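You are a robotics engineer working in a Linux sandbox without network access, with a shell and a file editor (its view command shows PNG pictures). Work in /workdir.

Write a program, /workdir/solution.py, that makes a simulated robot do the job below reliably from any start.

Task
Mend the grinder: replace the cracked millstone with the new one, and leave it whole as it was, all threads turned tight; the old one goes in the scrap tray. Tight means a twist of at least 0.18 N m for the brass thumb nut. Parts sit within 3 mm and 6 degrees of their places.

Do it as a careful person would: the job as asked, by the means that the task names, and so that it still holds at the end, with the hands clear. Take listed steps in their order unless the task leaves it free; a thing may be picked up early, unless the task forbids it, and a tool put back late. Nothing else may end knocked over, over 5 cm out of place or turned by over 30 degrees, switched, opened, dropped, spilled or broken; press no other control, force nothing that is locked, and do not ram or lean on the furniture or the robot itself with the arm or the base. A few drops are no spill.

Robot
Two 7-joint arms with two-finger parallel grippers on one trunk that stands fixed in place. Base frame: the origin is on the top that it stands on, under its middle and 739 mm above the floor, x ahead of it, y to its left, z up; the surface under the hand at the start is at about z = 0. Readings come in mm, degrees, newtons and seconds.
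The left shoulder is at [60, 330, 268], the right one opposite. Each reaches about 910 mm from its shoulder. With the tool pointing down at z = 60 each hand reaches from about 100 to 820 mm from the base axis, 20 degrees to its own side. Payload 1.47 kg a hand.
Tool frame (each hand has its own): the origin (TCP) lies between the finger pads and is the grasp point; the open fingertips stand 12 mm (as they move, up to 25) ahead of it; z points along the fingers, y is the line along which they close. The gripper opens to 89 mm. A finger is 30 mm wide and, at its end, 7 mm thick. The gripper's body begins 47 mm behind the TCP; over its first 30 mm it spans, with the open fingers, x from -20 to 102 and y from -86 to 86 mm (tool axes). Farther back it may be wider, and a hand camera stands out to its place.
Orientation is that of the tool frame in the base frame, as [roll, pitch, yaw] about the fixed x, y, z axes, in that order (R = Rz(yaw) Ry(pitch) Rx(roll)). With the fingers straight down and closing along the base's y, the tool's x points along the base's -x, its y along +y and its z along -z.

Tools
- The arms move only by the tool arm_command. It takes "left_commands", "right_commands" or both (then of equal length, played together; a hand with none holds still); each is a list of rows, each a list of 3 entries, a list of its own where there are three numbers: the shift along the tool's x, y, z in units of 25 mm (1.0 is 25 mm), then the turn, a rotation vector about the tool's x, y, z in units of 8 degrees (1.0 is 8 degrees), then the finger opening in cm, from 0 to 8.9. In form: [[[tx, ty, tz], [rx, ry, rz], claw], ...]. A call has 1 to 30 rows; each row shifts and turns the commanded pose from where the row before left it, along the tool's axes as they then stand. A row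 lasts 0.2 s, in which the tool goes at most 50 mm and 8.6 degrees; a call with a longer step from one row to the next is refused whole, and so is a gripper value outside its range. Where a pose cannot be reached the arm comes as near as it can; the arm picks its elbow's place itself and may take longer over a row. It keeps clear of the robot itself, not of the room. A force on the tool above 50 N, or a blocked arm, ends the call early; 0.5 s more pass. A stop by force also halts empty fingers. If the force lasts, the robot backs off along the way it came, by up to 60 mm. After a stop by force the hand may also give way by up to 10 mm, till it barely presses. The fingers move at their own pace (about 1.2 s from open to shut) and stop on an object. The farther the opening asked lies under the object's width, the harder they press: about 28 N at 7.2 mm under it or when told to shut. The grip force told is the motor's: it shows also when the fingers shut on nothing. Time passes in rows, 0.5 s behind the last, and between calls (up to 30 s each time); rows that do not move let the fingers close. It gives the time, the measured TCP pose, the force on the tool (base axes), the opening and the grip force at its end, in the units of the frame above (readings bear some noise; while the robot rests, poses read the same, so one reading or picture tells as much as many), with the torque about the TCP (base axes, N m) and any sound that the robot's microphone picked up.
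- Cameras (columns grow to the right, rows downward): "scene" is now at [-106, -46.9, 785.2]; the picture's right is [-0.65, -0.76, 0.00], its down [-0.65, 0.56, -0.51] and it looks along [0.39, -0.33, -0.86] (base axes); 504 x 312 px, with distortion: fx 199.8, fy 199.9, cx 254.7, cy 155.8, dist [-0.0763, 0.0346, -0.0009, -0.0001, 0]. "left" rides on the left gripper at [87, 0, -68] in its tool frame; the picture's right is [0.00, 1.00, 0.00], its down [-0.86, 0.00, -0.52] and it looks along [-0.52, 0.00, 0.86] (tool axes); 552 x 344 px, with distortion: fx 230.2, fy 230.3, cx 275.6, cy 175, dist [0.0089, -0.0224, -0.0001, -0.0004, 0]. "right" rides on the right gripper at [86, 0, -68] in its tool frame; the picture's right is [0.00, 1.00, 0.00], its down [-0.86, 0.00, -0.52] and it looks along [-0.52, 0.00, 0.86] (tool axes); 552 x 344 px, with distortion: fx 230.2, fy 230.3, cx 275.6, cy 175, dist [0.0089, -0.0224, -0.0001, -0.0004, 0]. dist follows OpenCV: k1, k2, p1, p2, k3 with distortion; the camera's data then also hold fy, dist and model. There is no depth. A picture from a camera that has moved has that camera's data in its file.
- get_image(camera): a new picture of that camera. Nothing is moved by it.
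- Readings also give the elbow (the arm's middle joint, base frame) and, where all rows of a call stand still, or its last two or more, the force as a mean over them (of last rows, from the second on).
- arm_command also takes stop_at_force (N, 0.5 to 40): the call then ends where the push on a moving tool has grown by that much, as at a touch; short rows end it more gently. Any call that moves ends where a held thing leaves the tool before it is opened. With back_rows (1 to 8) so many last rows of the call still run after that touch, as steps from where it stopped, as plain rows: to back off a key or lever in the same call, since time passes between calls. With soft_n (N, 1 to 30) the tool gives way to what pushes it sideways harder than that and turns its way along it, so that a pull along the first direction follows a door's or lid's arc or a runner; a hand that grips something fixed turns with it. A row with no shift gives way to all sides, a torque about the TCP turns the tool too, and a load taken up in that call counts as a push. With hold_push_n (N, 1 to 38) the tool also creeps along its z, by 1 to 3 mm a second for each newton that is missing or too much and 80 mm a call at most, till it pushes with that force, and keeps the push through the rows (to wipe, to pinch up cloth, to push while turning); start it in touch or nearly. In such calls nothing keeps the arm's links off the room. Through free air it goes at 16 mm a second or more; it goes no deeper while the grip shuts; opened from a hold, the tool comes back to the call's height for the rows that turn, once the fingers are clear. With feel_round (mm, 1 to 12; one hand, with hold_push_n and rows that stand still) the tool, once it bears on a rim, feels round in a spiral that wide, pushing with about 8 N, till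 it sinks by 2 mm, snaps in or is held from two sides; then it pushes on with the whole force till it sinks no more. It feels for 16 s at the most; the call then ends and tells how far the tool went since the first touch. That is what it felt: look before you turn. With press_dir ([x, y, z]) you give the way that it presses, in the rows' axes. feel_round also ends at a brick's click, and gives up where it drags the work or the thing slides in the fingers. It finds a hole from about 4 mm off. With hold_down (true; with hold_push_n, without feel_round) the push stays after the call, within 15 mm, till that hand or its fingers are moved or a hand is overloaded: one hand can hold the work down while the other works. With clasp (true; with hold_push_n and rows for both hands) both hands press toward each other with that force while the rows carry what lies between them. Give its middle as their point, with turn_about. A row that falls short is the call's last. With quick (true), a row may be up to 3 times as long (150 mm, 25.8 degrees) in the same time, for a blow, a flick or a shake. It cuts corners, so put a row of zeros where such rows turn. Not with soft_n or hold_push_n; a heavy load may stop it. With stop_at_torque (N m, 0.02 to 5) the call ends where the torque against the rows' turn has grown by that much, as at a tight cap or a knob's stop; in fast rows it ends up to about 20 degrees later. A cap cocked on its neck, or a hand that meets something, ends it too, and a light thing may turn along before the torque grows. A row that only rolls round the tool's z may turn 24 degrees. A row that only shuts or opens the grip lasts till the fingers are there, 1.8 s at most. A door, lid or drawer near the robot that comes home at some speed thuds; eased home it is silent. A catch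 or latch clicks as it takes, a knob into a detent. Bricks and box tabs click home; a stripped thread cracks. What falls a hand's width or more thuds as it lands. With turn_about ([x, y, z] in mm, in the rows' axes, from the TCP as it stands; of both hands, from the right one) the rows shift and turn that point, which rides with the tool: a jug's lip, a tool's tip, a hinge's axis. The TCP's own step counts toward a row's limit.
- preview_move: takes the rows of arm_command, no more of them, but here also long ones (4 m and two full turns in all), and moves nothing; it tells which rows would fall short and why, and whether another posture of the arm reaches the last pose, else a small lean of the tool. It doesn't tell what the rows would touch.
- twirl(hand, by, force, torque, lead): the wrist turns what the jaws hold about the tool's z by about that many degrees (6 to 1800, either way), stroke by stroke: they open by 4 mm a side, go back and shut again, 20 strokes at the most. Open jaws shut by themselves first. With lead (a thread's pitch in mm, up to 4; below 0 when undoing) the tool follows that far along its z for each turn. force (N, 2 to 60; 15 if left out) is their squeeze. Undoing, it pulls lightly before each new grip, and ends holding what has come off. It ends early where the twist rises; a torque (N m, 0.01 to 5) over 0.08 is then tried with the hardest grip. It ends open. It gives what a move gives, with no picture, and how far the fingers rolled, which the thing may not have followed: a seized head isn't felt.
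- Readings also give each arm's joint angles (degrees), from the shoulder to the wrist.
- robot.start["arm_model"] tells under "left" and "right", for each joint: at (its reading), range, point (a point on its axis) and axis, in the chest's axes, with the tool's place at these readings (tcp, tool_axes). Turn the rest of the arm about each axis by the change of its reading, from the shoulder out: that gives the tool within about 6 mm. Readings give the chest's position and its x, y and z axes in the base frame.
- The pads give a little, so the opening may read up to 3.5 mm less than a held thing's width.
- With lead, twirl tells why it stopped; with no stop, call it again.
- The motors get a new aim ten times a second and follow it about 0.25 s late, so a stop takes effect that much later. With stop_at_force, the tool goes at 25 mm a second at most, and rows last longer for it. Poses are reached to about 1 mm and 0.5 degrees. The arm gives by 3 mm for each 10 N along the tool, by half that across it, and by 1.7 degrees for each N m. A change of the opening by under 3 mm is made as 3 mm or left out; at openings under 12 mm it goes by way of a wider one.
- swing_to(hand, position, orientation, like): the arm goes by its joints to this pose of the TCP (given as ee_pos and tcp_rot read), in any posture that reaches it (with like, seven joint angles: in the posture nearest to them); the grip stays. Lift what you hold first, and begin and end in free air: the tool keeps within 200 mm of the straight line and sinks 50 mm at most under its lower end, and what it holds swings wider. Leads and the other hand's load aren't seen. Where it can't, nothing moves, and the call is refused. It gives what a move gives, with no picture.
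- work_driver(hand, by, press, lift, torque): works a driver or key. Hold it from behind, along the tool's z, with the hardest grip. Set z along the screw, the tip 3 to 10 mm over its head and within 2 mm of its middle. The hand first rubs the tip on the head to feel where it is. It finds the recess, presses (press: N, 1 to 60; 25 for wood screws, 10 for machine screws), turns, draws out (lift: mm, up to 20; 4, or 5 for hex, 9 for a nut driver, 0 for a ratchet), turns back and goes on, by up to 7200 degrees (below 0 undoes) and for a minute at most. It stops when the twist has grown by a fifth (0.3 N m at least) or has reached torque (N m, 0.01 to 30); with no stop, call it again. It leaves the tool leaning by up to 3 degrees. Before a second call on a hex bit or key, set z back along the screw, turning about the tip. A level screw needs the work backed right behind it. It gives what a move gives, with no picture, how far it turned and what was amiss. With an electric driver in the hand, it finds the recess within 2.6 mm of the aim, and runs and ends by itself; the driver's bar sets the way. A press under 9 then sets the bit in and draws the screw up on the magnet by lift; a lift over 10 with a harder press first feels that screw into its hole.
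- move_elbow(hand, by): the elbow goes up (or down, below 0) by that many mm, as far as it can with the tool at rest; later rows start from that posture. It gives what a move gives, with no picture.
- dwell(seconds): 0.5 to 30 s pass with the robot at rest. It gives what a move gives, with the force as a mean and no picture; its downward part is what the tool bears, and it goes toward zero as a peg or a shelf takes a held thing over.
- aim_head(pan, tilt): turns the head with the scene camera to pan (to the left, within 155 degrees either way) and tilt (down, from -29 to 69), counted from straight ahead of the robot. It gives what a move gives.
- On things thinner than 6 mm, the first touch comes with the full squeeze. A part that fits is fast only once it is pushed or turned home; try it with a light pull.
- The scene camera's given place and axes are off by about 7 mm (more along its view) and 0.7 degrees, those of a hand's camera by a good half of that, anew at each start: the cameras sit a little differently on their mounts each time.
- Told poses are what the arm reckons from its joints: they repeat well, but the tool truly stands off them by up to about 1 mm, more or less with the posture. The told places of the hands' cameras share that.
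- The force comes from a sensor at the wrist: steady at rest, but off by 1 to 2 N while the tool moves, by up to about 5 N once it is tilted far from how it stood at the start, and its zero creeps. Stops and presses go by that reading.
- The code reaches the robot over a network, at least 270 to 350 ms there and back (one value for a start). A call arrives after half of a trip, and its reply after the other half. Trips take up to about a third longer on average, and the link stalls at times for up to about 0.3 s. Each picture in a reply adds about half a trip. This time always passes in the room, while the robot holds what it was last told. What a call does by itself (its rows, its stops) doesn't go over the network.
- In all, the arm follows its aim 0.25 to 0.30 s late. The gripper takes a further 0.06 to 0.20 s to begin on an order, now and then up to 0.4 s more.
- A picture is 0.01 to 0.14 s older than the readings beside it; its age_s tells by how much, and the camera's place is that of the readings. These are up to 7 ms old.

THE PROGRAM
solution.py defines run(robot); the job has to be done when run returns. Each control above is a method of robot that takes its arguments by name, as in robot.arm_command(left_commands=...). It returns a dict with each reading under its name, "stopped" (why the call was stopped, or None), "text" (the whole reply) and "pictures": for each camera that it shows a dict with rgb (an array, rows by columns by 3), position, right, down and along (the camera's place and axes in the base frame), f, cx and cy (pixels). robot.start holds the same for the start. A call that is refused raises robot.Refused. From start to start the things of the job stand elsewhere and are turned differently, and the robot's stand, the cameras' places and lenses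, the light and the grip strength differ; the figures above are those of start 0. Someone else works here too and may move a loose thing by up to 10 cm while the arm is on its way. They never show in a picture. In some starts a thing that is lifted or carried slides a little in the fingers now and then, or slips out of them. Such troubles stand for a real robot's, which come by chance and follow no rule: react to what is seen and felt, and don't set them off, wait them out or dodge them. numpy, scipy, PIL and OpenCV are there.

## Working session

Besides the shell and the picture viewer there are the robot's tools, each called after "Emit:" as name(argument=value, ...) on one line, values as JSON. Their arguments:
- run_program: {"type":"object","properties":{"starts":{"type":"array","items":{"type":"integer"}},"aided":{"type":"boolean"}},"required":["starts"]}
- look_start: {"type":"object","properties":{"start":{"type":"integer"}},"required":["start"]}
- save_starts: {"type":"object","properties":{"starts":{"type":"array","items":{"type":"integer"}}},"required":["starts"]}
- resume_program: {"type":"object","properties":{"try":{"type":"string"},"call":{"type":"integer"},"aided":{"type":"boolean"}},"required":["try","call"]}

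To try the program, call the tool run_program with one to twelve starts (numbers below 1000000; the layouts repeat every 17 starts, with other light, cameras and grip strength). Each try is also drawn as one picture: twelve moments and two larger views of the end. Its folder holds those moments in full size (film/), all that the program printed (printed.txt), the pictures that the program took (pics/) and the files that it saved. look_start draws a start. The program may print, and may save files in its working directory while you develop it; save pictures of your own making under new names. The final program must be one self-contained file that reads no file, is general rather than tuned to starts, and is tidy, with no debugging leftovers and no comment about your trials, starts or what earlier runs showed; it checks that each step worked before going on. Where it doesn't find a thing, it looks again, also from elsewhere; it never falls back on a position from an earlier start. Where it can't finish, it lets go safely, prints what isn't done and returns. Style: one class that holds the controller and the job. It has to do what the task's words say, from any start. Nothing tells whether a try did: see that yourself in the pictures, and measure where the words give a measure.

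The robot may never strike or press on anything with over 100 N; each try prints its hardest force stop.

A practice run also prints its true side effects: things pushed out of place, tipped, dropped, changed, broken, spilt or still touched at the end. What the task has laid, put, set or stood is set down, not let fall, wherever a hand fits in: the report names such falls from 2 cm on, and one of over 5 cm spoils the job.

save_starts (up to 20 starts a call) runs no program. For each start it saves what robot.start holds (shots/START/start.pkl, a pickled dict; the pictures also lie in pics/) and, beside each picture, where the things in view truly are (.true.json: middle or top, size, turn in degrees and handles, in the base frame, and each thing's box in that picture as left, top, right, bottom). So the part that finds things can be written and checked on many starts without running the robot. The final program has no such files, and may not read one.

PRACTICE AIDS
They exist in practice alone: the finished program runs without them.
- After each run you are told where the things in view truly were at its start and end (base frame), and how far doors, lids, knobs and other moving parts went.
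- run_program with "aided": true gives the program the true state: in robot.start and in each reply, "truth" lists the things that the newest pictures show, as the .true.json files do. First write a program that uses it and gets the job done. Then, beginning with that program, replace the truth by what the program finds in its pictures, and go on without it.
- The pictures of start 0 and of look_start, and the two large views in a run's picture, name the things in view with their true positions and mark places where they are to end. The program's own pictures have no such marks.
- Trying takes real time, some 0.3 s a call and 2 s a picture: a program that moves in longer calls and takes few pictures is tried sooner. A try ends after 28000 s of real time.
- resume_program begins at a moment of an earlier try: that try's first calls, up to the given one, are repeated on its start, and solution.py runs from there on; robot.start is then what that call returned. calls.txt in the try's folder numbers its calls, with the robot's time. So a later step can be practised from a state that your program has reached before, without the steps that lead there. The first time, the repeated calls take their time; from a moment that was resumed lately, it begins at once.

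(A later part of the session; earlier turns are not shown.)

```bash
cd /workdir && ls && wc -l src/*.py && cat dev/build.sh && cat src/a_head.py
```

```text
bak
dev
pics
runs
shots
solution.py
src
start0
view
  670 src/a_head.py
 1037 src/b_job.py
 1707 total
#!/bin/bash
# build.sh [dev [try call]]   (env HOOK=file appends a dev hook)
cd /workdir
cat src/a_head.py src/b_job.py > solution.py
if [ "$1" = dev ]; then cat dev/tail.py $HOOK >> solution.py; [ -n "$2" ] && sed -i "s/^RESUME = None/RESUME = ('$2', $3)/" solution.py; fi
python -c "import ast;ast.parse(open('solution.py').read())"
"""Mend the grinder: strip it, swap the cracked millstone for the new one, and build it up again.

Lengths are in mm and angles in degrees. A pose is (origin, axes) in the base frame. A stance is a pose of the tool
as (x, y, z, yaw of the camera's side, lean toward that side). A step is a shift and a rotation vector in one row.
"""
from collections import Counter
from contextlib import suppress
from itertools import chain, islice, product, takewhile
from types import SimpleNamespace

import cv2
import numpy as np
from scipy import ndimage
from scipy.spatial.distance import cdist
from scipy.spatial.transform import Rotation

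# ---------------------------------------------------------------------- the job's things

OLD, NEW, RUNNER = "cracked millstone", "new millstone", "runner stone"
STRIPPING = ("nut", "crank", "hopper", "cover", RUNNER, OLD)
BUILDING = (NEW, RUNNER, "cover", "hopper", "crank", "nut")

# Shapes stand on their origin. A turned piece is (x of its axis, rows of (z, inner radius, outer radius)), rounded
# between its first and last row; a block is (x from, x to, half its width, z from, z to). A filler is a turned piece
# and a packing is a block that only hides things.
STONE_HEIGHT = 18
STONE = dict(turned=[(0, [(0.5, 6.5, 28.7), (STONE_HEIGHT, 6.5, 28.7)])])
SHAPES = {
    "base": dict(turned=[(0, [(73, 36.3, 42.3), (91, 36.3, 42.3)]), (0, [(85, 0, 5.5), (199, 0, 5.5)]),
                         (0, [(209.5, 0, 2.7), (218, 0, 2.7)])],
                 blocks=[(-70, 70, 70, 0, 16), (-4, 4, 4, 199, 209.5)],
                 filler=[(0, [(16, 0, 50), (24, 0, 50), (50, 0, 24), (73, 0, 24), (73.1, 0, 37), (85, 0, 37)])]),
    OLD: STONE, NEW: STONE, RUNNER: STONE,
    "cover": dict(turned=[(0, [(0, 32, 35.3), (39, 32, 35.3), (43.5, 30, 33.5), (46, 0, 19.6)]),
                          (0, [(46, 16, 19.6), (62, 16.5, 19.6)])]),
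    "hopper": dict(turned=[(0, [(0, 13, 15.1), (7.5, 13, 15.1), (12, 14, 19.4), (28.4, 26, 29), (56, 26.6, 29)])]),
    "crank": dict(turned=[(0, [(0, 0, 11.3), (11.7, 0, 11.3)]),
                          (74, [(4, 0, 10.4), (32, 0, 11.3), (38, 0, 10.2), (41, 0, 3)])],
                  blocks=[(9, 80, 6.1, 0, 4), (-4.3, 4.3, 4.3, 11.6, 11.7)]),
    "nut": dict(turned=[(0, [(0, 3.1, 7.9), (4, 3.1, 7.9)]), (0, [(4, 3.1, 13.6), (16, 3.1, 13.6)])]),
    "tray": dict(blocks=[(-65, 65, 55, 0, 22)]),
}
GRINDER_BULK = dict(turned=[(0, [(0, 0, 52), (28, 0, 52)]), (0, [(0, 0, 43), (91, 0, 43)]),
                            (0, [(91, 0, 14), (218, 0, 14)])])
# The spout stands a quarter turn clockwise of the crank.
SPOUT = dict(blocks=[(36, 66, 10, 49, 63), (36, 54, 10, 56, 75)])
SEATS = {"base": 0, OLD: 85, NEW: 85, RUNNER: 103, "cover": 85, "hopper": 135, "crank": 199, "nut": 211}
# Heights of a part's foot at which it can catch on its way down the spindle.
LEDGES = {OLD: (209.5, 199), NEW: (209.5, 199), RUNNER: (209.5, 199), "cover": (91,), "hopper": (147,),
          "crank": (209.5,), "nut": ()}
SPINDLE_TOP = 218
PITCH, THREAD = 1.0, 6.5
CRANK_SAG = 6
TRAY_FLOOR, PLINTH = 4, 16
# The turn after which a thing that isn't round looks the same again.
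PERIODS = {"base": 90, "crank": 360, "tray": 180}
# The tilts at which a part can come to rest after a fall; at PROPPED it leans on the plinth or the tray.
PROPPED = 18
TILTS = {OLD: (0, PROPPED, 90), NEW: (0, PROPPED, 90), RUNNER: (0, PROPPED, 90), "cover": (0, PROPPED, 90, 180),
         "hopper": (0, 64, 90, 180), "crank": (0, 90, -90), "nut": (0, 90, 180)}
# Parts with one plain face: which way the other face looks, and between which radii its grooves, bush or neck show.
MARKS = {NEW: (1, 11, 24), RUNNER: (1, 11, 16), "nut": (-1, 6.5, 9.5)}

# ---------------------------------------------------------------------- how they are handled

LEAN = 38
LEANS = (0, 19, -19, 28, LEAN, -LEAN, LEAN - 90)
# On the grinder: width between the pads, height of the fingers' lowest corner over the part's foot, and lean.
GRIPS = {OLD: (58, 9.5, LEAN), NEW: (58, 9.5, LEAN), RUNNER: (58, 4, LEAN), "cover": (71, 26, LEAN),
         "hopper": (58, 33, LEAN), "crank": (21, 2, 0), "nut": (27, 2, 0)}
# Elsewhere: the middle of a round piece that can be gripped from any side.
HANDLES = {OLD: (0, 0, 9), NEW: (0, 0, 9), RUNNER: (0, 0, 9), "cover": (0, 0, 24), "hopper": (0, 0, 43),
           "crank": (74, 0, 26), "nut": (0, 0, 10)}
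OVER_SPINDLE = 233
HOVER = 70
FREE_AIR = 370
DRAG = 100
SNUG_TORQUE, TIGHT_TORQUE = 0.08, 0.26

# ---------------------------------------------------------------------- the robot

HANDS = ("left", "right")
# An arm's foot, with the distance that the robot keeps from it.
ARM_FOOT = dict(turned=[(0, [(0, 0, 78), (70, 0, 78)]), (0, [(70, 0, 68), (270, 0, 68)])])
# Balls (x, y, z, radius) in its tool's axes that keep the working arm well away from the resting hand.
IDLE_HAND = np.array([(0, 0, -10, 100), (25, 0, -75, 130), (0, 0, -170, 90)])
HAND_CAMERA = (np.array([86.5, 0, -68]), Rotation.from_euler("zy", [90, -31], degrees=True).as_matrix())
GRID_ORIGIN, GRID_SIZE, GRID_STEP = np.array([-500.0, -1100.0, 5.0]), (160, 220, 29), 10.0
UP, LEVEL = np.array([0.0, 0.0, 1.0]), np.eye(3)


# ---------------------------------------------------------------------- geometry

def turn(rotvec):
    return Rotation.from_rotvec(rotvec, degrees=True).as_matrix()


def wrap(angle):
    return (angle + 180) % 360 - 180


def heading(vector):
    return np.degrees(np.arctan2(vector[1], vector[0]))


def bearing(angle):
    return np.stack([np.cos(np.radians(angle)), np.sin(np.radians(angle)), 0.0 * angle], -1)


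def apart(a, b):
    """The distance between points as seen from above."""
    return np.linalg.norm(a[..., :2] - b[..., :2], axis=-1)


def lifted(height):
    return np.multiply.outer(height, np.eye(5)[2])


def cells_of(points):
    """The index of each point in the grid that maps the room."""
    return tuple(np.clip(np.round((points - GRID_ORIGIN) / GRID_STEP).astype(int), 0, np.array(GRID_SIZE) - 1).T)


def upright(position, yaw=0.0):
    """The pose of a thing that stands level."""
    return np.array(position, float), turn(yaw * UP)


def tilt_of(pose):
    return np.degrees(np.arccos(np.clip(pose[1][2, 2], -1, 1)))


def compose(pose, inner):
    return pose[0] + pose[1] @ inner[0], pose[1] @ inner[1]


def invert(pose):
    return -pose[0] @ pose[1], pose[1].T


def placed(pose, points):
    return points @ pose[1].T + pose[0]


def shifted(pose, frame, step):
    """The pose after a step along and about the frame's axes."""
    return pose[0] + frame @ step[:3], turn(frame @ step[3:]) @ pose[1]


def step_between(before, after):
    """The step from one pose to another, in the axes of the first."""
    shift, axes = compose(invert(before), after)
    return np.r_[shift, Rotation.from_matrix(axes).as_rotvec(degrees=True)]


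def lattice(*ranges):
    """All steps on a grid; each range is (reach to either side, spacing), or None where the step stays zero."""
    ticks = [np.zeros(1) if r is None else r[1] * np.arange(-int(r[0] / r[1]), int(r[0] / r[1]) + 1) for r in ranges]
    ticks += [np.zeros(1)] * (6 - len(ticks))
    return np.stack(np.meshgrid(*ticks, indexing="ij"), -1).reshape(-1, 6)


def ring(radius, z, count=8):
    return radius * bearing(np.arange(count) * 360 / count) + z * UP


def border(half_x, half_y, z):
    ticks = (-1, -0.5, 0, 0.5, 1)
    return np.array([(x * half_x, y * half_y, z) for x in ticks for y in ticks if 1 in (abs(x), abs(y))])


def stacked(names, drawn=None, lift=0):
    """The shape of the named parts, each in its seat. Those that aren't drawn only hide what lies behind them."""
    shape = dict(turned=[], blocks=[], filler=[], packing=[])
    for name in names:
        rise, hidden = SEATS[name] + lift, drawn is not None and name not in drawn
        for kind in ("turned", "filler"):
            shape["filler" if hidden else kind] += [(x, [(z + rise, inner, outer) for z, inner, outer in rows])
                                                    for x, rows in SHAPES[name].get(kind, [])]
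        shape["packing" if hidden else "blocks"] += [(x0, x1, half, z0 + rise, z1 + rise)
                                                     for x0, x1, half, z0, z1 in SHAPES[name].get("blocks", [])]
    return shape


def hull(shape):
    """Points all round the shape."""
    return np.vstack([ring(outer, z, 12) + [x, 0, 0] for x, rows in shape.get("turned", []) for z, _, outer in rows]
                     + [border((x1 - x0) / 2, half, z1) + [(x0 + x1) / 2, 0, 0]
                        for x0, x1, half, _, z1 in shape.get("blocks", [])])


def middle_of(name):
    """The middle of a part's body, in its own axes; for the crank that of its hub."""
    return UP * (6 if name == "crank" else hull(SHAPES[name])[:, 2].max() / 2)


def resting(name, ground, yaw, tilt):
    """The pose of a part that rests at this tilt with its middle over the ground. The crank tilts about its bar."""
    axes = turn(yaw * UP) @ turn(tilt * LEVEL[int(name != "crank")])
    return ground - axes @ middle_of(name) * [1, 1, 0] - min((hull(SHAPES[name]) @ axes[2]).min(), 0) * UP, axes


def within(shape, points, skin=0.25):
    """Which points lie in the shape's material, by more than skin."""
    x, y, z = np.moveaxis(points, -1, 0)
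    inside = np.zeros(x.shape, bool)
    for axis, rows in shape.get("turned", []) + shape.get("filler", []):
        zs, inner, outer = np.transpose(rows)
        radius = np.hypot(x - axis, y)
        inside |= ((z > zs[0] + skin) & (z < zs[-1] - skin)
                   & (radius < np.interp(z, zs, outer) - skin) & (radius > np.interp(z, zs, inner) - 1e-6))
    for x0, x1, half, z0, z1 in shape.get("blocks", []) + shape.get("packing", []):
        inside |= (x > x0 + skin) & (x < x1 - skin) & (np.abs(y) < half - skin) & (z > z0 + skin) & (z < z1 - skin)
    return inside


def gap_to(shape, pose, points):
    """The distance of the points from the posed shape, taken as solid."""
    x, y, z = np.moveaxis((points - pose[0]) @ pose[1], -1, 0)
    gaps = []
    for axis, rows in shape.get("turned", []):
        radius = np.hypot(x - axis, y)
        for (z0, _, r0), (z1, _, r1) in zip(rows, rows[1:]):
            gaps.append(np.hypot(np.maximum(radius - max(r0, r1), 0), z - np.clip(z, z0, z1)))
    for x0, x1, half, z0, z1 in shape.get("blocks", []):
        gaps.append(np.hypot(np.hypot(x - np.clip(x, x0, x1), y - np.clip(y, -half, half)), z - np.clip(z, z0, z1)))
    return np.min(gaps, 0)


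# ---------------------------------------------------------------------- hand and arm

def fingertip(opening):
    """How far the fingertips stand ahead of the TCP."""
    return np.interp(opening, [0, 28, 58, 71, 89], [25, 24.8, 21.2, 18.2, 12])


def finger_depth(opening, lean):
    """How far the fingers' lowest corner lies under the TCP."""
    return fingertip(opening) * np.cos(np.radians(lean)) + 15 * np.abs(np.sin(np.radians(lean)))


def finger_shape(opening):
    """The fingers' edges as the hand's camera sees them, in the tool's axes."""
    pad, tip = opening / 2 + 0.3, fingertip(opening) - 0.7
    lines = np.array([[(-15, pad, tip - 33), (-15, pad, tip - 2)], [(-13, pad, tip), (11, pad, tip)],
                      [(15, pad + 1.7, tip - 0.6), (15, pad + 5.8, tip - 0.6)],
                      [(15, pad + 7.3, tip - 2), (15, pad + 7.3, tip - 12)]])
    return dict(lines=[*lines, *(lines * [1, -1, 1])])


def hand_balls(opening):
    """Balls (x, y, z, radius) in the tool's axes that cover the hand and its camera."""
    pad, tip = opening / 2, fingertip(opening)
    side = [(x, pad + 4, tip - depth, 6) for x in (-10, 0, 10) for depth in (5, 17, 29)]
    side += [(0, pad + 8, tip - 45, 16), (0, pad + 20, -48, 20), (0, 45, -72, 26), (0, 25, -105, 38),
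             (84, 26, -74, 20), (55, 15, -100, 25)]
    middle = [(84, 0, -74, 20), (-10, 0, -135, 48), (0, 0, -190, 46)]
    return np.array(side + [(x, -y, z, radius) for x, y, z, radius in side] + middle, float)


def wide(name):
    """The opening with which the fingers go round a part."""
    return min(GRIPS[name][0] + 20, 89)


def attitudes(stances):
    """The tool's axes at each stance."""
    out, lean = bearing(stances[..., 3]), np.radians(stances[..., 4:])
    return np.stack([np.cos(lean) * out - np.sin(lean) * UP, np.cross(out, UP),
                     -np.sin(lean) * out - np.cos(lean) * UP], -1)


def stances_at(points, yaws, leans):
    return np.stack(np.broadcast_arrays(*np.moveaxis(points, -1, 0), yaws, leans), -1).astype(float)


def resting_lean(axis):
    """The lean at which a part with this axis in the tool's frame stands level, or else lies a quarter turn over."""
    lean = np.degrees(np.arctan2(-axis[0], -axis[2]))
    while not min(LEANS) - 14 < lean < max(LEANS) + 16:
        lean -= 90 * np.sign(lean)
    return np.clip(lean, min(LEANS) - 4, max(LEANS) + 6)


def mounting_stances(name, origin, yaws):
    """The stances that grip a part standing level at the origin as it is gripped on the grinder."""
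    width, corner, lean = GRIPS[name]
    return stances_at(origin + (corner + finger_depth(width, lean)) * UP, yaws, lean)


def handle_stances(name, pose):
    """The stances that grip a part by its round piece, however it lies; also with the pads' very ends."""
    yaws = heading(pose[1][:, 2]) + np.array([0, 180]) if 8 < tilt_of(pose) < 172 else np.arange(0, 360, 6)
    yaws, leans, short = np.transpose(list(product(yaws, LEANS, (0, 11))))
    width, middle = GRIPS[name][0], placed(pose, np.array(HANDLES[name]))
    floor = placed(pose, hull(SHAPES[name]))[:, 2].min()
    sin, cos = np.sin(np.radians(leans)), np.cos(np.radians(leans))
    back = np.copysign(short + np.maximum(fingertip(width) * np.abs(sin) - 15 * cos, 0), leans)
    height = np.maximum(middle[2] + (fingertip(width) - 14) * cos, floor + 2.5 + finger_depth(width, leans))
    return np.c_[(middle + back[:, None] * bearing(yaws))[:, :2], height, yaws, leans]


def rights(stance, pose):
    """Whether a part gripped in this stance can be set down level, or else a quarter turn nearer to that."""
    axis = pose[1][:, 2] @ attitudes(stance)
    return attitudes(np.r_[stance[:4], resting_lean(axis)])[2] @ axis > min(pose[1][2, 2] + 0.9, 0.993)


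def settled(pose, floor):
    """How a part comes to rest on the floor when it is let go: a slight tilt doesn't last."""
    return upright(np.r_[pose[0][:2], floor], heading(pose[1][:, 0])) if pose[1][2, 2] > 0.98 else pose


def carried(name, stance, before, after):
    """The stance that goes with a part after it has shifted on the table, and its bar or lying axis has turned."""
< truncated lines 336-423 >
...r centre, _ in balls], 1)
    return centres.reshape(joints.shape[:-1] + centres.shape[1:]), np.array([radius for _, radius in balls])


def overlook(arm, azimuth):
    """The high stance at this azimuth in which the hand's camera looks straight down."""
    return from_polar(arm, np.array([300, azimuth, 600, 0, -31]))


def routes(start, end):
    """Ways between two polar stances, each as five corners: up, on to a turning point, on again, and down."""
    low, found = min(start[2], end[2]), []
    floors = [start[2], end[2], (start[2] + end[2]) / 2, *(z for z in range(150, 480, 45) if z > low)]
    for floor, bulge, timing, early, late in product(floors, (0, -90, 90, -180, 180), (0.5, 0, 1), (0, 1), (0, 1)):
        middle = start + (end - start) * [0.5, 0.5, 0, timing, timing] + [bulge, 0, floor - start[2], 0, 0]
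        found.append([start, start + lifted(early * max(floor - start[2], 0)), middle,
                      end + lifted(late * max(floor - end[2], 0)), end])
    return np.unique(found, axis=0)


def legs(ways, step, angle):
    """How many rows each leg of each way takes, if a row may go so far and turn so much."""
    distance, azimuth, z, yaw, lean = np.moveaxis(np.diff(ways, axis=-2), -1, 0)
    sweep = np.radians(azimuth) * np.maximum(ways[..., 1:, 0], ways[..., :-1, 0])
    length, swivel = np.linalg.norm([distance, sweep, z], axis=0), np.hypot(azimuth + yaw, lean)
    return np.maximum(length / step, swivel / angle) + 0.1 * length / step


def along(ways, counts):
    """The stances along each way, so many on each leg."""
    return np.concatenate([ways[..., :1, :]] + [
        np.linspace(ways[..., k, :], ways[..., k + 1, :], int(np.ceil(count)) + 1, axis=-2)[..., 1:, :]
        for k, count in enumerate(counts)], -2)


# ---------------------------------------------------------------------- pictures: outlines and edges

def outline(shape, eye, spacing):
    """Points and tangents along the shape's rims and limbs, as far as the shape leaves them in sight of the eye."""
    points, tangents, lines = [], [], list(shape.get("lines", []))
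    for axis, rows in shape.get("turned", []):
        centre = np.array([axis, 0.0, 0.0])
        off = eye - centre
        faces = [(z1 - z0, r0 - r1) for (z0, _, r0), (z1, _, r1) in zip(rows, rows[1:])]
        mouth = rows[0] if eye[2] < rows[0][0] else rows[-1]
        for k, (z, radius) in enumerate([(z, outer) for z, _, outer in rows] + [mouth[:2]] * (mouth[1] > 0)):
            spokes = ring(1, 0, max(12, int(2 * np.pi * radius / spacing)))
            if 0 < k < len(faces):
                below, above = ((spokes @ off - radius) * out + (eye[2] - z) * up > 0 for out, up in faces[k - 1:k + 1])
                spokes = spokes[below != above]
            points.append(centre + radius * spokes + z * UP)
            tangents.append(np.cross(UP, spokes))
        for (z0, _, r0), (z1, _, r1) in zip(rows, rows[1:]):
            cosine = (r0 + (r1 - r0) * (eye[2] - z0) / (z1 - z0)) / max(np.hypot(*off[:2]), 1e-6)
            for side in (-1, 1) if abs(cosine) < 1 else ():
                spoke = bearing(heading(off) + side * np.degrees(np.arccos(cosine)))
                lines.append((centre + r0 * spoke + z0 * UP, centre + r1 * spoke + z1 * UP))
    for x0, x1, half, z0, z1 in shape.get("blocks", []):
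        corners = [(x0, -half), (x1, -half), (x1, half), (x0, half)]
        lines += [((*a, z), (*b, z)) for a, b in zip(corners, corners[1:] + corners[:1]) for z in (z0, z1)]
    for a, b in np.array(lines, float).reshape(-1, 2, 3):
        count = max(1, int(np.linalg.norm(b - a) / spacing))
        points.append(a + (b - a) * (np.arange(count)[:, None] + 0.5) / count)
        tangents.append(np.tile((b - a) / np.linalg.norm(b - a), (count, 1)))
    points, tangents = np.vstack(points), np.vstack(tangents)
    rays = (eye - points) / np.linalg.norm(eye - points, axis=1, keepdims=True)
    reach = np.r_[np.arange(1.5, 60, 1.5), np.arange(60, 240, 3.0)]
    clear = ~within(shape, points[:, None] + reach[:, None] * rays[:, None]).any(1)
    return points[clear], tangents[clear]


def camera_pose(picture):
    return np.array(picture["position"], float), np.transpose([picture["right"], picture["down"], picture["along"]])


def project(view, points):
    """The pixels of points in the base frame."""
    local = (points - view.eye[0]) @ view.eye[1]
    depth = np.maximum(local[..., 2], 1e-3)
    x, y = np.clip(local[..., 0] / depth, -2, 2), np.clip(local[..., 1] / depth, -2, 2)
    k1, k2, p1, p2, k3 = view.dist
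    r2 = np.minimum(x * x + y * y, 3)
    radial = 1 + r2 * (k1 + r2 * (k2 + r2 * k3))
    return np.stack([view.f * (x * radial + 2 * p1 * x * y + p2 * (r2 + 2 * x * x)) + view.cx,
                     view.fy * (y * radial + p1 * (r2 + 2 * y * y) + 2 * p2 * x * y) + view.cy], -1)


def sample(image, pixels, outside=0.0):
    """The image's values at the pixels, between its grid points too."""
    flat = pixels.reshape(-1, 2).astype(np.float32)
    grid = np.resize(flat, (len(flat) // 1024 + 1, 1024, 2))
    values = cv2.remap(image, grid, None, cv2.INTER_LINEAR, borderValue=(outside,) * 4)
    return values.reshape(-1, *image.shape[2:])[:len(flat)].reshape(pixels.shape[:-1] + image.shape[2:])


def visible(view, points):
    """Which points lie in the picture, and not behind the gripper's body, its fingers or what they hold."""
    pixels, rays = project(view, points), points - view.eye[0]
    keep = (pixels > 5).all(1) & (pixels < np.array(view.rgb.shape[1::-1]) - [6, 30 if view.tool else 6]).all(1)
    length = np.linalg.norm(rays, axis=1, keepdims=True)
    along = view.eye[0] + np.minimum(np.linspace(50, 170, 41), length)[..., None] * (rays / length)[:, None]
    if view.load:
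        keep &= gap_to(*view.load, along).min(1) > 2
    if view.opening:
        x, y, z = np.moveaxis(placed(invert(view.tool), along), -1, 0)
        depth, side = fingertip(view.opening) - z, np.abs(y) - view.opening / 2
        keep &= ~((np.abs(x) < 17) & (depth > -2) & (side > -0.5) & (side < 10 + 0.25 * depth)).any(1)
    return keep


def without(view, *screens):
    """The view with its load or its fingers' opening struck out, so that they hide nothing."""
    return SimpleNamespace(**{**vars(view), **dict.fromkeys(screens)})


def in_sight(view, shape, pose, spacing):
    """The outline of the posed shape, in its own axes, as far as the view shows it."""
    points, tangents = outline(shape, (view.eye[0] - pose[0]) @ pose[1], spacing)
    keep = visible(view, placed(pose, points))
    return points[keep], tangents[keep]


def across(view, points, tangents):
    """The pixels of edge points, the directions across the edge there, and the edge's length in the picture."""
    pixels = project(view, points)
    along = project(view, points + 0.5 * tangents) - pixels
    length = np.linalg.norm(along, axis=-1, keepdims=True) + 1e-9
    return pixels, along[..., ::-1] * [-1, 1] / length, length[..., 0]


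def edge_field(rgb):
    """The structure tensor of the picture's colours, relative to the local brightness."""
    image = cv2.GaussianBlur(rgb, (0, 0), 0.9)
    scale = 1 / (cv2.GaussianBlur(image.mean(-1), (0, 0), 3) + 25)[..., None]
    gx, gy = (cv2.Sobel(image, cv2.CV_32F, dx, 1 - dx) * scale / 8 for dx in (1, 0))
    return np.stack([(gx * gx).sum(-1), (gx * gy).sum(-1), (gy * gy).sum(-1)], -1)


def search(view, shape, pose, frame, steps, costs=(0,) * 6):
    """The step from the pose that lays most of the shape's outline on the picture's edges, and that share."""
    points, tangents = in_sight(view, shape, pose, 5.0)
    if len(points) < 6:
        return np.zeros(6), 0.0
    scores = []
    for part in np.array_split(steps, len(steps) // 1500 + 1):
        turns = np.swapaxes(turn(part[:, 3:] @ frame.T) @ pose[1], 1, 2)
        pixels, normals, _ = across(view, points @ turns + (pose[0] + part[:, :3] @ frame.T)[:, None], tangents @ turns)
        xx, xy, yy = np.moveaxis(sample(view.edges, pixels), -1, 0)
        square = xx * normals[..., 0] ** 2 + 2 * xy * normals[..., 0] * normals[..., 1] + yy * normals[..., 1] ** 2
        strength = np.sqrt(np.abs(square)) - np.sqrt(np.abs(xx + yy - square))
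        scores.append(np.tanh(np.maximum(strength, 0) / 0.06).mean(1))
    scores = np.concatenate(scores) - np.abs(steps) @ costs
    return steps[scores.argmax()], scores.max()


def match(view, shape, pose, reach, twist=0):
    """The pose within reach and twist of the given one at which the shape's outline suits best, and its score."""
    spacing = 1.0 if reach < 12 else 2.0
    steps = lattice((reach, spacing), (reach, spacing), None, None, None, (twist, 3))
    step, score = search(view, shape, pose, LEVEL, steps)
    return shifted(pose, LEVEL, step), score


def nearest_edges(view, pixels, normals, width):
    """For each edge point, the distance in pixels to the picture's nearest clear edge, and how clear that is."""
    offsets = np.arange(-4.5, 4.6, 0.5)
    strip = (pixels[:, None, None] + offsets[:, None, None] * normals[:, None, None]
             + np.arange(-2, 3)[:, None] * (normals[:, ::-1] * [1, -1])[:, None, None])
    profile = ndimage.gaussian_filter1d(sample(view.rgb, strip).mean(2), 1.0, axis=1)
    slope = np.linalg.norm(np.gradient(profile, 0.5, axis=1), axis=-1) / (profile.mean((1, 2))[:, None] + 25)
    before, here, after = slope[:, :-2], slope[:, 1:-1], slope[:, 2:]
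    peaks = (here >= before) & (here > after)
    merit = peaks * np.sqrt(here) * np.exp(-0.5 * (offsets[1:-1] / width) ** 2)
    index = np.arange(len(pixels)), merit.argmax(1)
    a, b, c = before[index], here[index], after[index]
    distance = offsets[1:-1][index[1]] + 0.25 * (a - c) / np.minimum(a - 2 * b + c, -1e-9)
    return np.where(peaks[index], distance, 0), peaks[index] * b * b / (b * b + 0.06 ** 2)


def fit(view, shape, pose, frame, slack, start=(0,) * 6):
    """Lay the shape's outline on the picture's edges; gives the pose and the share of the outline that lies on them.

    slack tells how far the pose may give along and about the frame's axes, and start is a first step from it.
    """
    free, state, support = np.flatnonzero(slack), np.array(start, float), 0.0
    stiffness = np.array(slack, float)[free] ** -2
    for width in (2.5, 2.0, 1.5, 1.2, 1.0, 1.0):
        guess = shifted(pose, frame, state)
        points, tangents = in_sight(view, shape, guess, 2.0)
        if len(points) < 6:
            return guess, 0.0
        pixels, normals, length = across(view, placed(guess, points), tangents @ guess[1].T)
        gaps, clarity = nearest_edges(view, pixels, normals, width)
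        clarity *= np.minimum(length, 1)
        nudged = [project(view, placed(shifted(pose, frame, state + 0.01 * np.eye(6)[k]), points)) for k in free]
        slopes = ((nudged - pixels) * normals).sum(-1).T / 0.01
        step = np.zeros(len(free))
        for _ in range(8):
            weights = clarity / (1 + ((gaps - slopes @ step) / (0.45 * width)) ** 2) ** 2
            step = np.linalg.solve(slopes.T * weights @ slopes + np.diag(stiffness),
                                   slopes.T @ (weights * gaps) - state[free] * stiffness)
        state[free] += step
        support = np.mean((np.abs(gaps - slopes @ step) < 0.8) * (clarity > 0.12))
    return shifted(pose, frame, state), support


def wrong_way_round(view, name, pose, belief):
    """Whether the face that the part shows isn't the one that the pose has there. Edge-on, the believed pose tells."""
    side, inner, outer = MARKS[name]
    eye, middle = placed(invert(pose), view.eye[0]) - HANDLES[name], HANDLES[name][2]
    facing = eye[2] / np.linalg.norm(eye)
    if abs(facing) < 0.5:
        return pose[1][:, 2] @ belief[1][:, 2] < 0
    z = middle + np.sign(facing) * (2 * middle_of(name)[2] - middle)
    face = placed(pose, np.array([ring(radius, z, 64) for radius in np.linspace(inner, outer, 7)]))
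    contrast = np.sqrt(sample(view.edges, project(view, face))[..., ::2].sum(-1))
    return (np.median(contrast.max(0)) > 0.065) != (facing * side > 0)


# ---------------------------------------------------------------------- pictures: tints

# Windows of redness, yellowness and brightness, on a log scale and relative to the table.
ANY = (-9, 9)
TINTS = {"table": ((-0.18, 9), (-9, 0.3), ANY), "green": ((-9, -0.47), ANY, ANY), "brass": ((-0.3, 9), (0.35, 9), ANY),
         "pale": ((-0.5, -0.18), (-9, 0.35), (-0.7, 9)), "tan": ((-0.2, 0.05), (-0.12, 0.28), (0.15, 9)),
         "sand": ((-0.47, -0.18), (-0.15, 0.3), (0, 9)), "slate": ((-0.5, -0.22), (-0.45, -0.12), (-0.7, 0.7))}
# What a thing looks like from afar: the tint at points around it, then the tints at points on it, in its own axes.
LOOKS = {
    "base": [("table", border(95, 95, 0)), ("green", np.vstack([ring(30, 70), ring(40, 25)])),
             ("other", border(60, 60, 16))],
    OLD: [("plain", ring(41, 9, 12)), ("tan", ring(17, 18))],
    NEW: [("table", ring(41, 9, 12)), ("sand", ring(17, 18))],
    RUNNER: [("table", ring(41, 9, 12)), ("slate", ring(17, 18))],
    "cover": [("table", ring(56, 25, 12)), ("green", ring(26, 44))],
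    "hopper": [("table", ring(48, 30, 12)), ("brass", ring(20, 50))],
    "crank": [("table", np.array([(x, y, 2) for x in (0, 20, 40) for y in (-20, 20)] + [(-22, 0, 6)])),
              ("pale", np.array([(-6, 0, 12), (7, 0, 12), (22, 0, 4), (34, 0, 4), (46, 0, 4)])),
              ("tan", ring(4, 30) + [74, 0, 0])],
    "nut": [("table", ring(27, 8, 12)), ("brass", ring(8, 16))],
    "tray": [("table", border(80, 70, 10)), ("pale", np.vstack([border(50, 40, 8), ring(18, 4)]))],
}


def colour(rgb):
    """Redness, yellowness and brightness of each pixel, on a log scale."""
    logs = np.log(cv2.GaussianBlur(rgb, (0, 0), 0.8) + 6)
    return np.stack([logs[..., 0] - logs[..., 1], logs[..., 1] - logs[..., 2], logs.mean(-1)], -1)


def tint_maps(rgb, table):
    """For each tint, how much each pixel has it. table is the table's colour as this camera sees it."""
    colours = colour(rgb) - table

    def share(tint):
        low, high = np.transpose(TINTS[tint])
        return np.clip(0.5 + np.minimum(colours - low, high - colours) / 0.08, 0, 1).prod(-1).astype(np.float32)

    bright, is_table = colours[..., 2].copy(), share("table")
    lit, weight = (cv2.GaussianBlur(image, (0, 0), 40) for image in (is_table * bright, is_table))
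    colours[..., 2] -= lit / (weight + 0.01)
    tints = {tint: share(tint) for tint in TINTS}
    return dict(tints, bright=bright, other=(1 - is_table) * (1 - tints["green"]), plain=1 - tints["tan"])


def likeness(view, name, origins, axes):
    """For each of the named thing's tints, how much of it shows with the thing at each origin, from 0 to 1."""
    return [sample(view.tints[tint], project(view, origins[..., None, :] + points @ axes.T)).mean(-1)
            for tint, points in LOOKS[name]]
```

```bash
cd /workdir && sed -n 255,350p src/a_head.py
```

```text
    side += [(0, pad + 8, tip - 45, 16), (0, pad + 20, -48, 20), (0, 45, -72, 26), (0, 25, -105, 38),
             (84, 26, -74, 20), (55, 15, -100, 25)]
    middle = [(84, 0, -74, 20), (-10, 0, -135, 48), (0, 0, -190, 46)]
    return np.array(side + [(x, -y, z, radius) for x, y, z, radius in side] + middle, float)


def wide(name):
    """The opening with which the fingers go round a part."""
    return min(GRIPS[name][0] + 20, 89)


def attitudes(stances):
    """The tool's axes at each stance."""
    out, lean = bearing(stances[..., 3]), np.radians(stances[..., 4:])
    return np.stack([np.cos(lean) * out - np.sin(lean) * UP, np.cross(out, UP),
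                     -np.sin(lean) * out - np.cos(lean) * UP], -1)


def stances_at(points, yaws, leans):
    return np.stack(np.broadcast_arrays(*np.moveaxis(points, -1, 0), yaws, leans), -1).astype(float)


def resting_lean(axis):
    """The lean at which a part with this axis in the tool's frame stands level, or else lies a quarter turn over."""
    lean = np.degrees(np.arctan2(-axis[0], -axis[2]))
    while not min(LEANS) - 14 < lean < max(LEANS) + 16:
        lean -= 90 * np.sign(lean)
    return np.clip(lean, min(LEANS) - 4, max(LEANS) + 6)


def mounting_stances(name, origin, yaws):
    """The stances that grip a part standing level at the origin as it is gripped on the grinder."""
    width, corner, lean = GRIPS[name]
    return stances_at(origin + (corner + finger_depth(width, lean)) * UP, yaws, lean)


def handle_stances(name, pose):
    """The stances that grip a part by its round piece, however it lies; also with the pads' very ends."""
    yaws = heading(pose[1][:, 2]) + np.array([0, 180]) if 8 < tilt_of(pose) < 172 else np.arange(0, 360, 6)
    yaws, leans, short = np.transpose(list(product(yaws, LEANS, (0, 11))))
    width, middle = GRIPS[name][0], placed(pose, np.array(HANDLES[name]))
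    floor = placed(pose, hull(SHAPES[name]))[:, 2].min()
    sin, cos = np.sin(np.radians(leans)), np.cos(np.radians(leans))
    back = np.copysign(short + np.maximum(fingertip(width) * np.abs(sin) - 15 * cos, 0), leans)
    height = np.maximum(middle[2] + (fingertip(width) - 14) * cos, floor + 2.5 + finger_depth(width, leans))
    return np.c_[(middle + back[:, None] * bearing(yaws))[:, :2], height, yaws, leans]


def rights(stance, pose):
    """Whether a part gripped in this stance can be set down level, or else a quarter turn nearer to that."""
    axis = pose[1][:, 2] @ attitudes(stance)
    return attitudes(np.r_[stance[:4], resting_lean(axis)])[2] @ axis > min(pose[1][2, 2] + 0.9, 0.993)


def settled(pose, floor):
    """How a part comes to rest on the floor when it is let go: a slight tilt doesn't last."""
    return upright(np.r_[pose[0][:2], floor], heading(pose[1][:, 0])) if pose[1][2, 2] > 0.98 else pose


def carried(name, stance, before, after):
    """The stance that goes with a part after it has shifted on the table, and its bar or lying axis has turned."""
    old, new = (axes[:, 0 if name == "crank" else 2] for _, axes in (before, after))
    twist = (heading(new) - heading(old)) * (abs(old[2]) < 0.99)
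    return np.r_[(after[0] + turn(twist * UP) @ (stance[:3] - before[0]))[:2], stance[2:] + [0, twist, 0]]


def read_arm(readings, hand):
    """The arm's model in the base frame."""
    model = readings["arm_model"][hand]
    chest, axes = np.array(readings["chest position"]), np.array(readings["chest axes"])
    points, directions = np.array(model["point"]) @ axes + chest, np.array(model["axis"]) @ axes
    return SimpleNamespace(
        at=np.array(model["at"]), limits=np.transpose(model["range"]) + [[4], [-4]], points=points,
        foot=points[0] * [1, 1, 0], tcp=np.array(model["tcp"]) @ axes + chest,
        axes=directions / np.linalg.norm(directions, axis=1, keepdims=True),
        tool=Rotation.from_matrix((np.array(model["tool_axes"]) @ axes).T).as_matrix())


def to_polar(arm, stances):
    """Stances as (distance, azimuth, z, yaw from the azimuth, lean) about the arm's foot."""
    x, y, z, yaw, lean = np.moveaxis(stances - np.r_[arm.foot, 0, 0], -1, 0)
    return np.stack([np.hypot(x, y), heading((x, y)), z, wrap(yaw - heading((x, y))), lean], -1)


def from_polar(arm, polar):
    distance, azimuth, z, yaw, lean = np.moveaxis(polar, -1, 0)
    x, y, _ = np.moveaxis(arm.foot + distance[..., None] * bearing(azimuth), -1, 0)
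    return np.stack([x, y, z, yaw + azimuth, lean], -1)


def arm_frames(arm, joints):
    """The tool's place and axes, and a point and the axis of each joint, for each row of joint angles."""
    axes, shift = np.tile(LEVEL, (len(joints), 1, 1)), np.zeros((len(joints), 3))
    turns = turn(((joints - arm.at)[..., None] * arm.axes).reshape(-1, 3)).reshape(-1, 7, 3, 3)
    points, directions = [], []
    for k in range(7):
```

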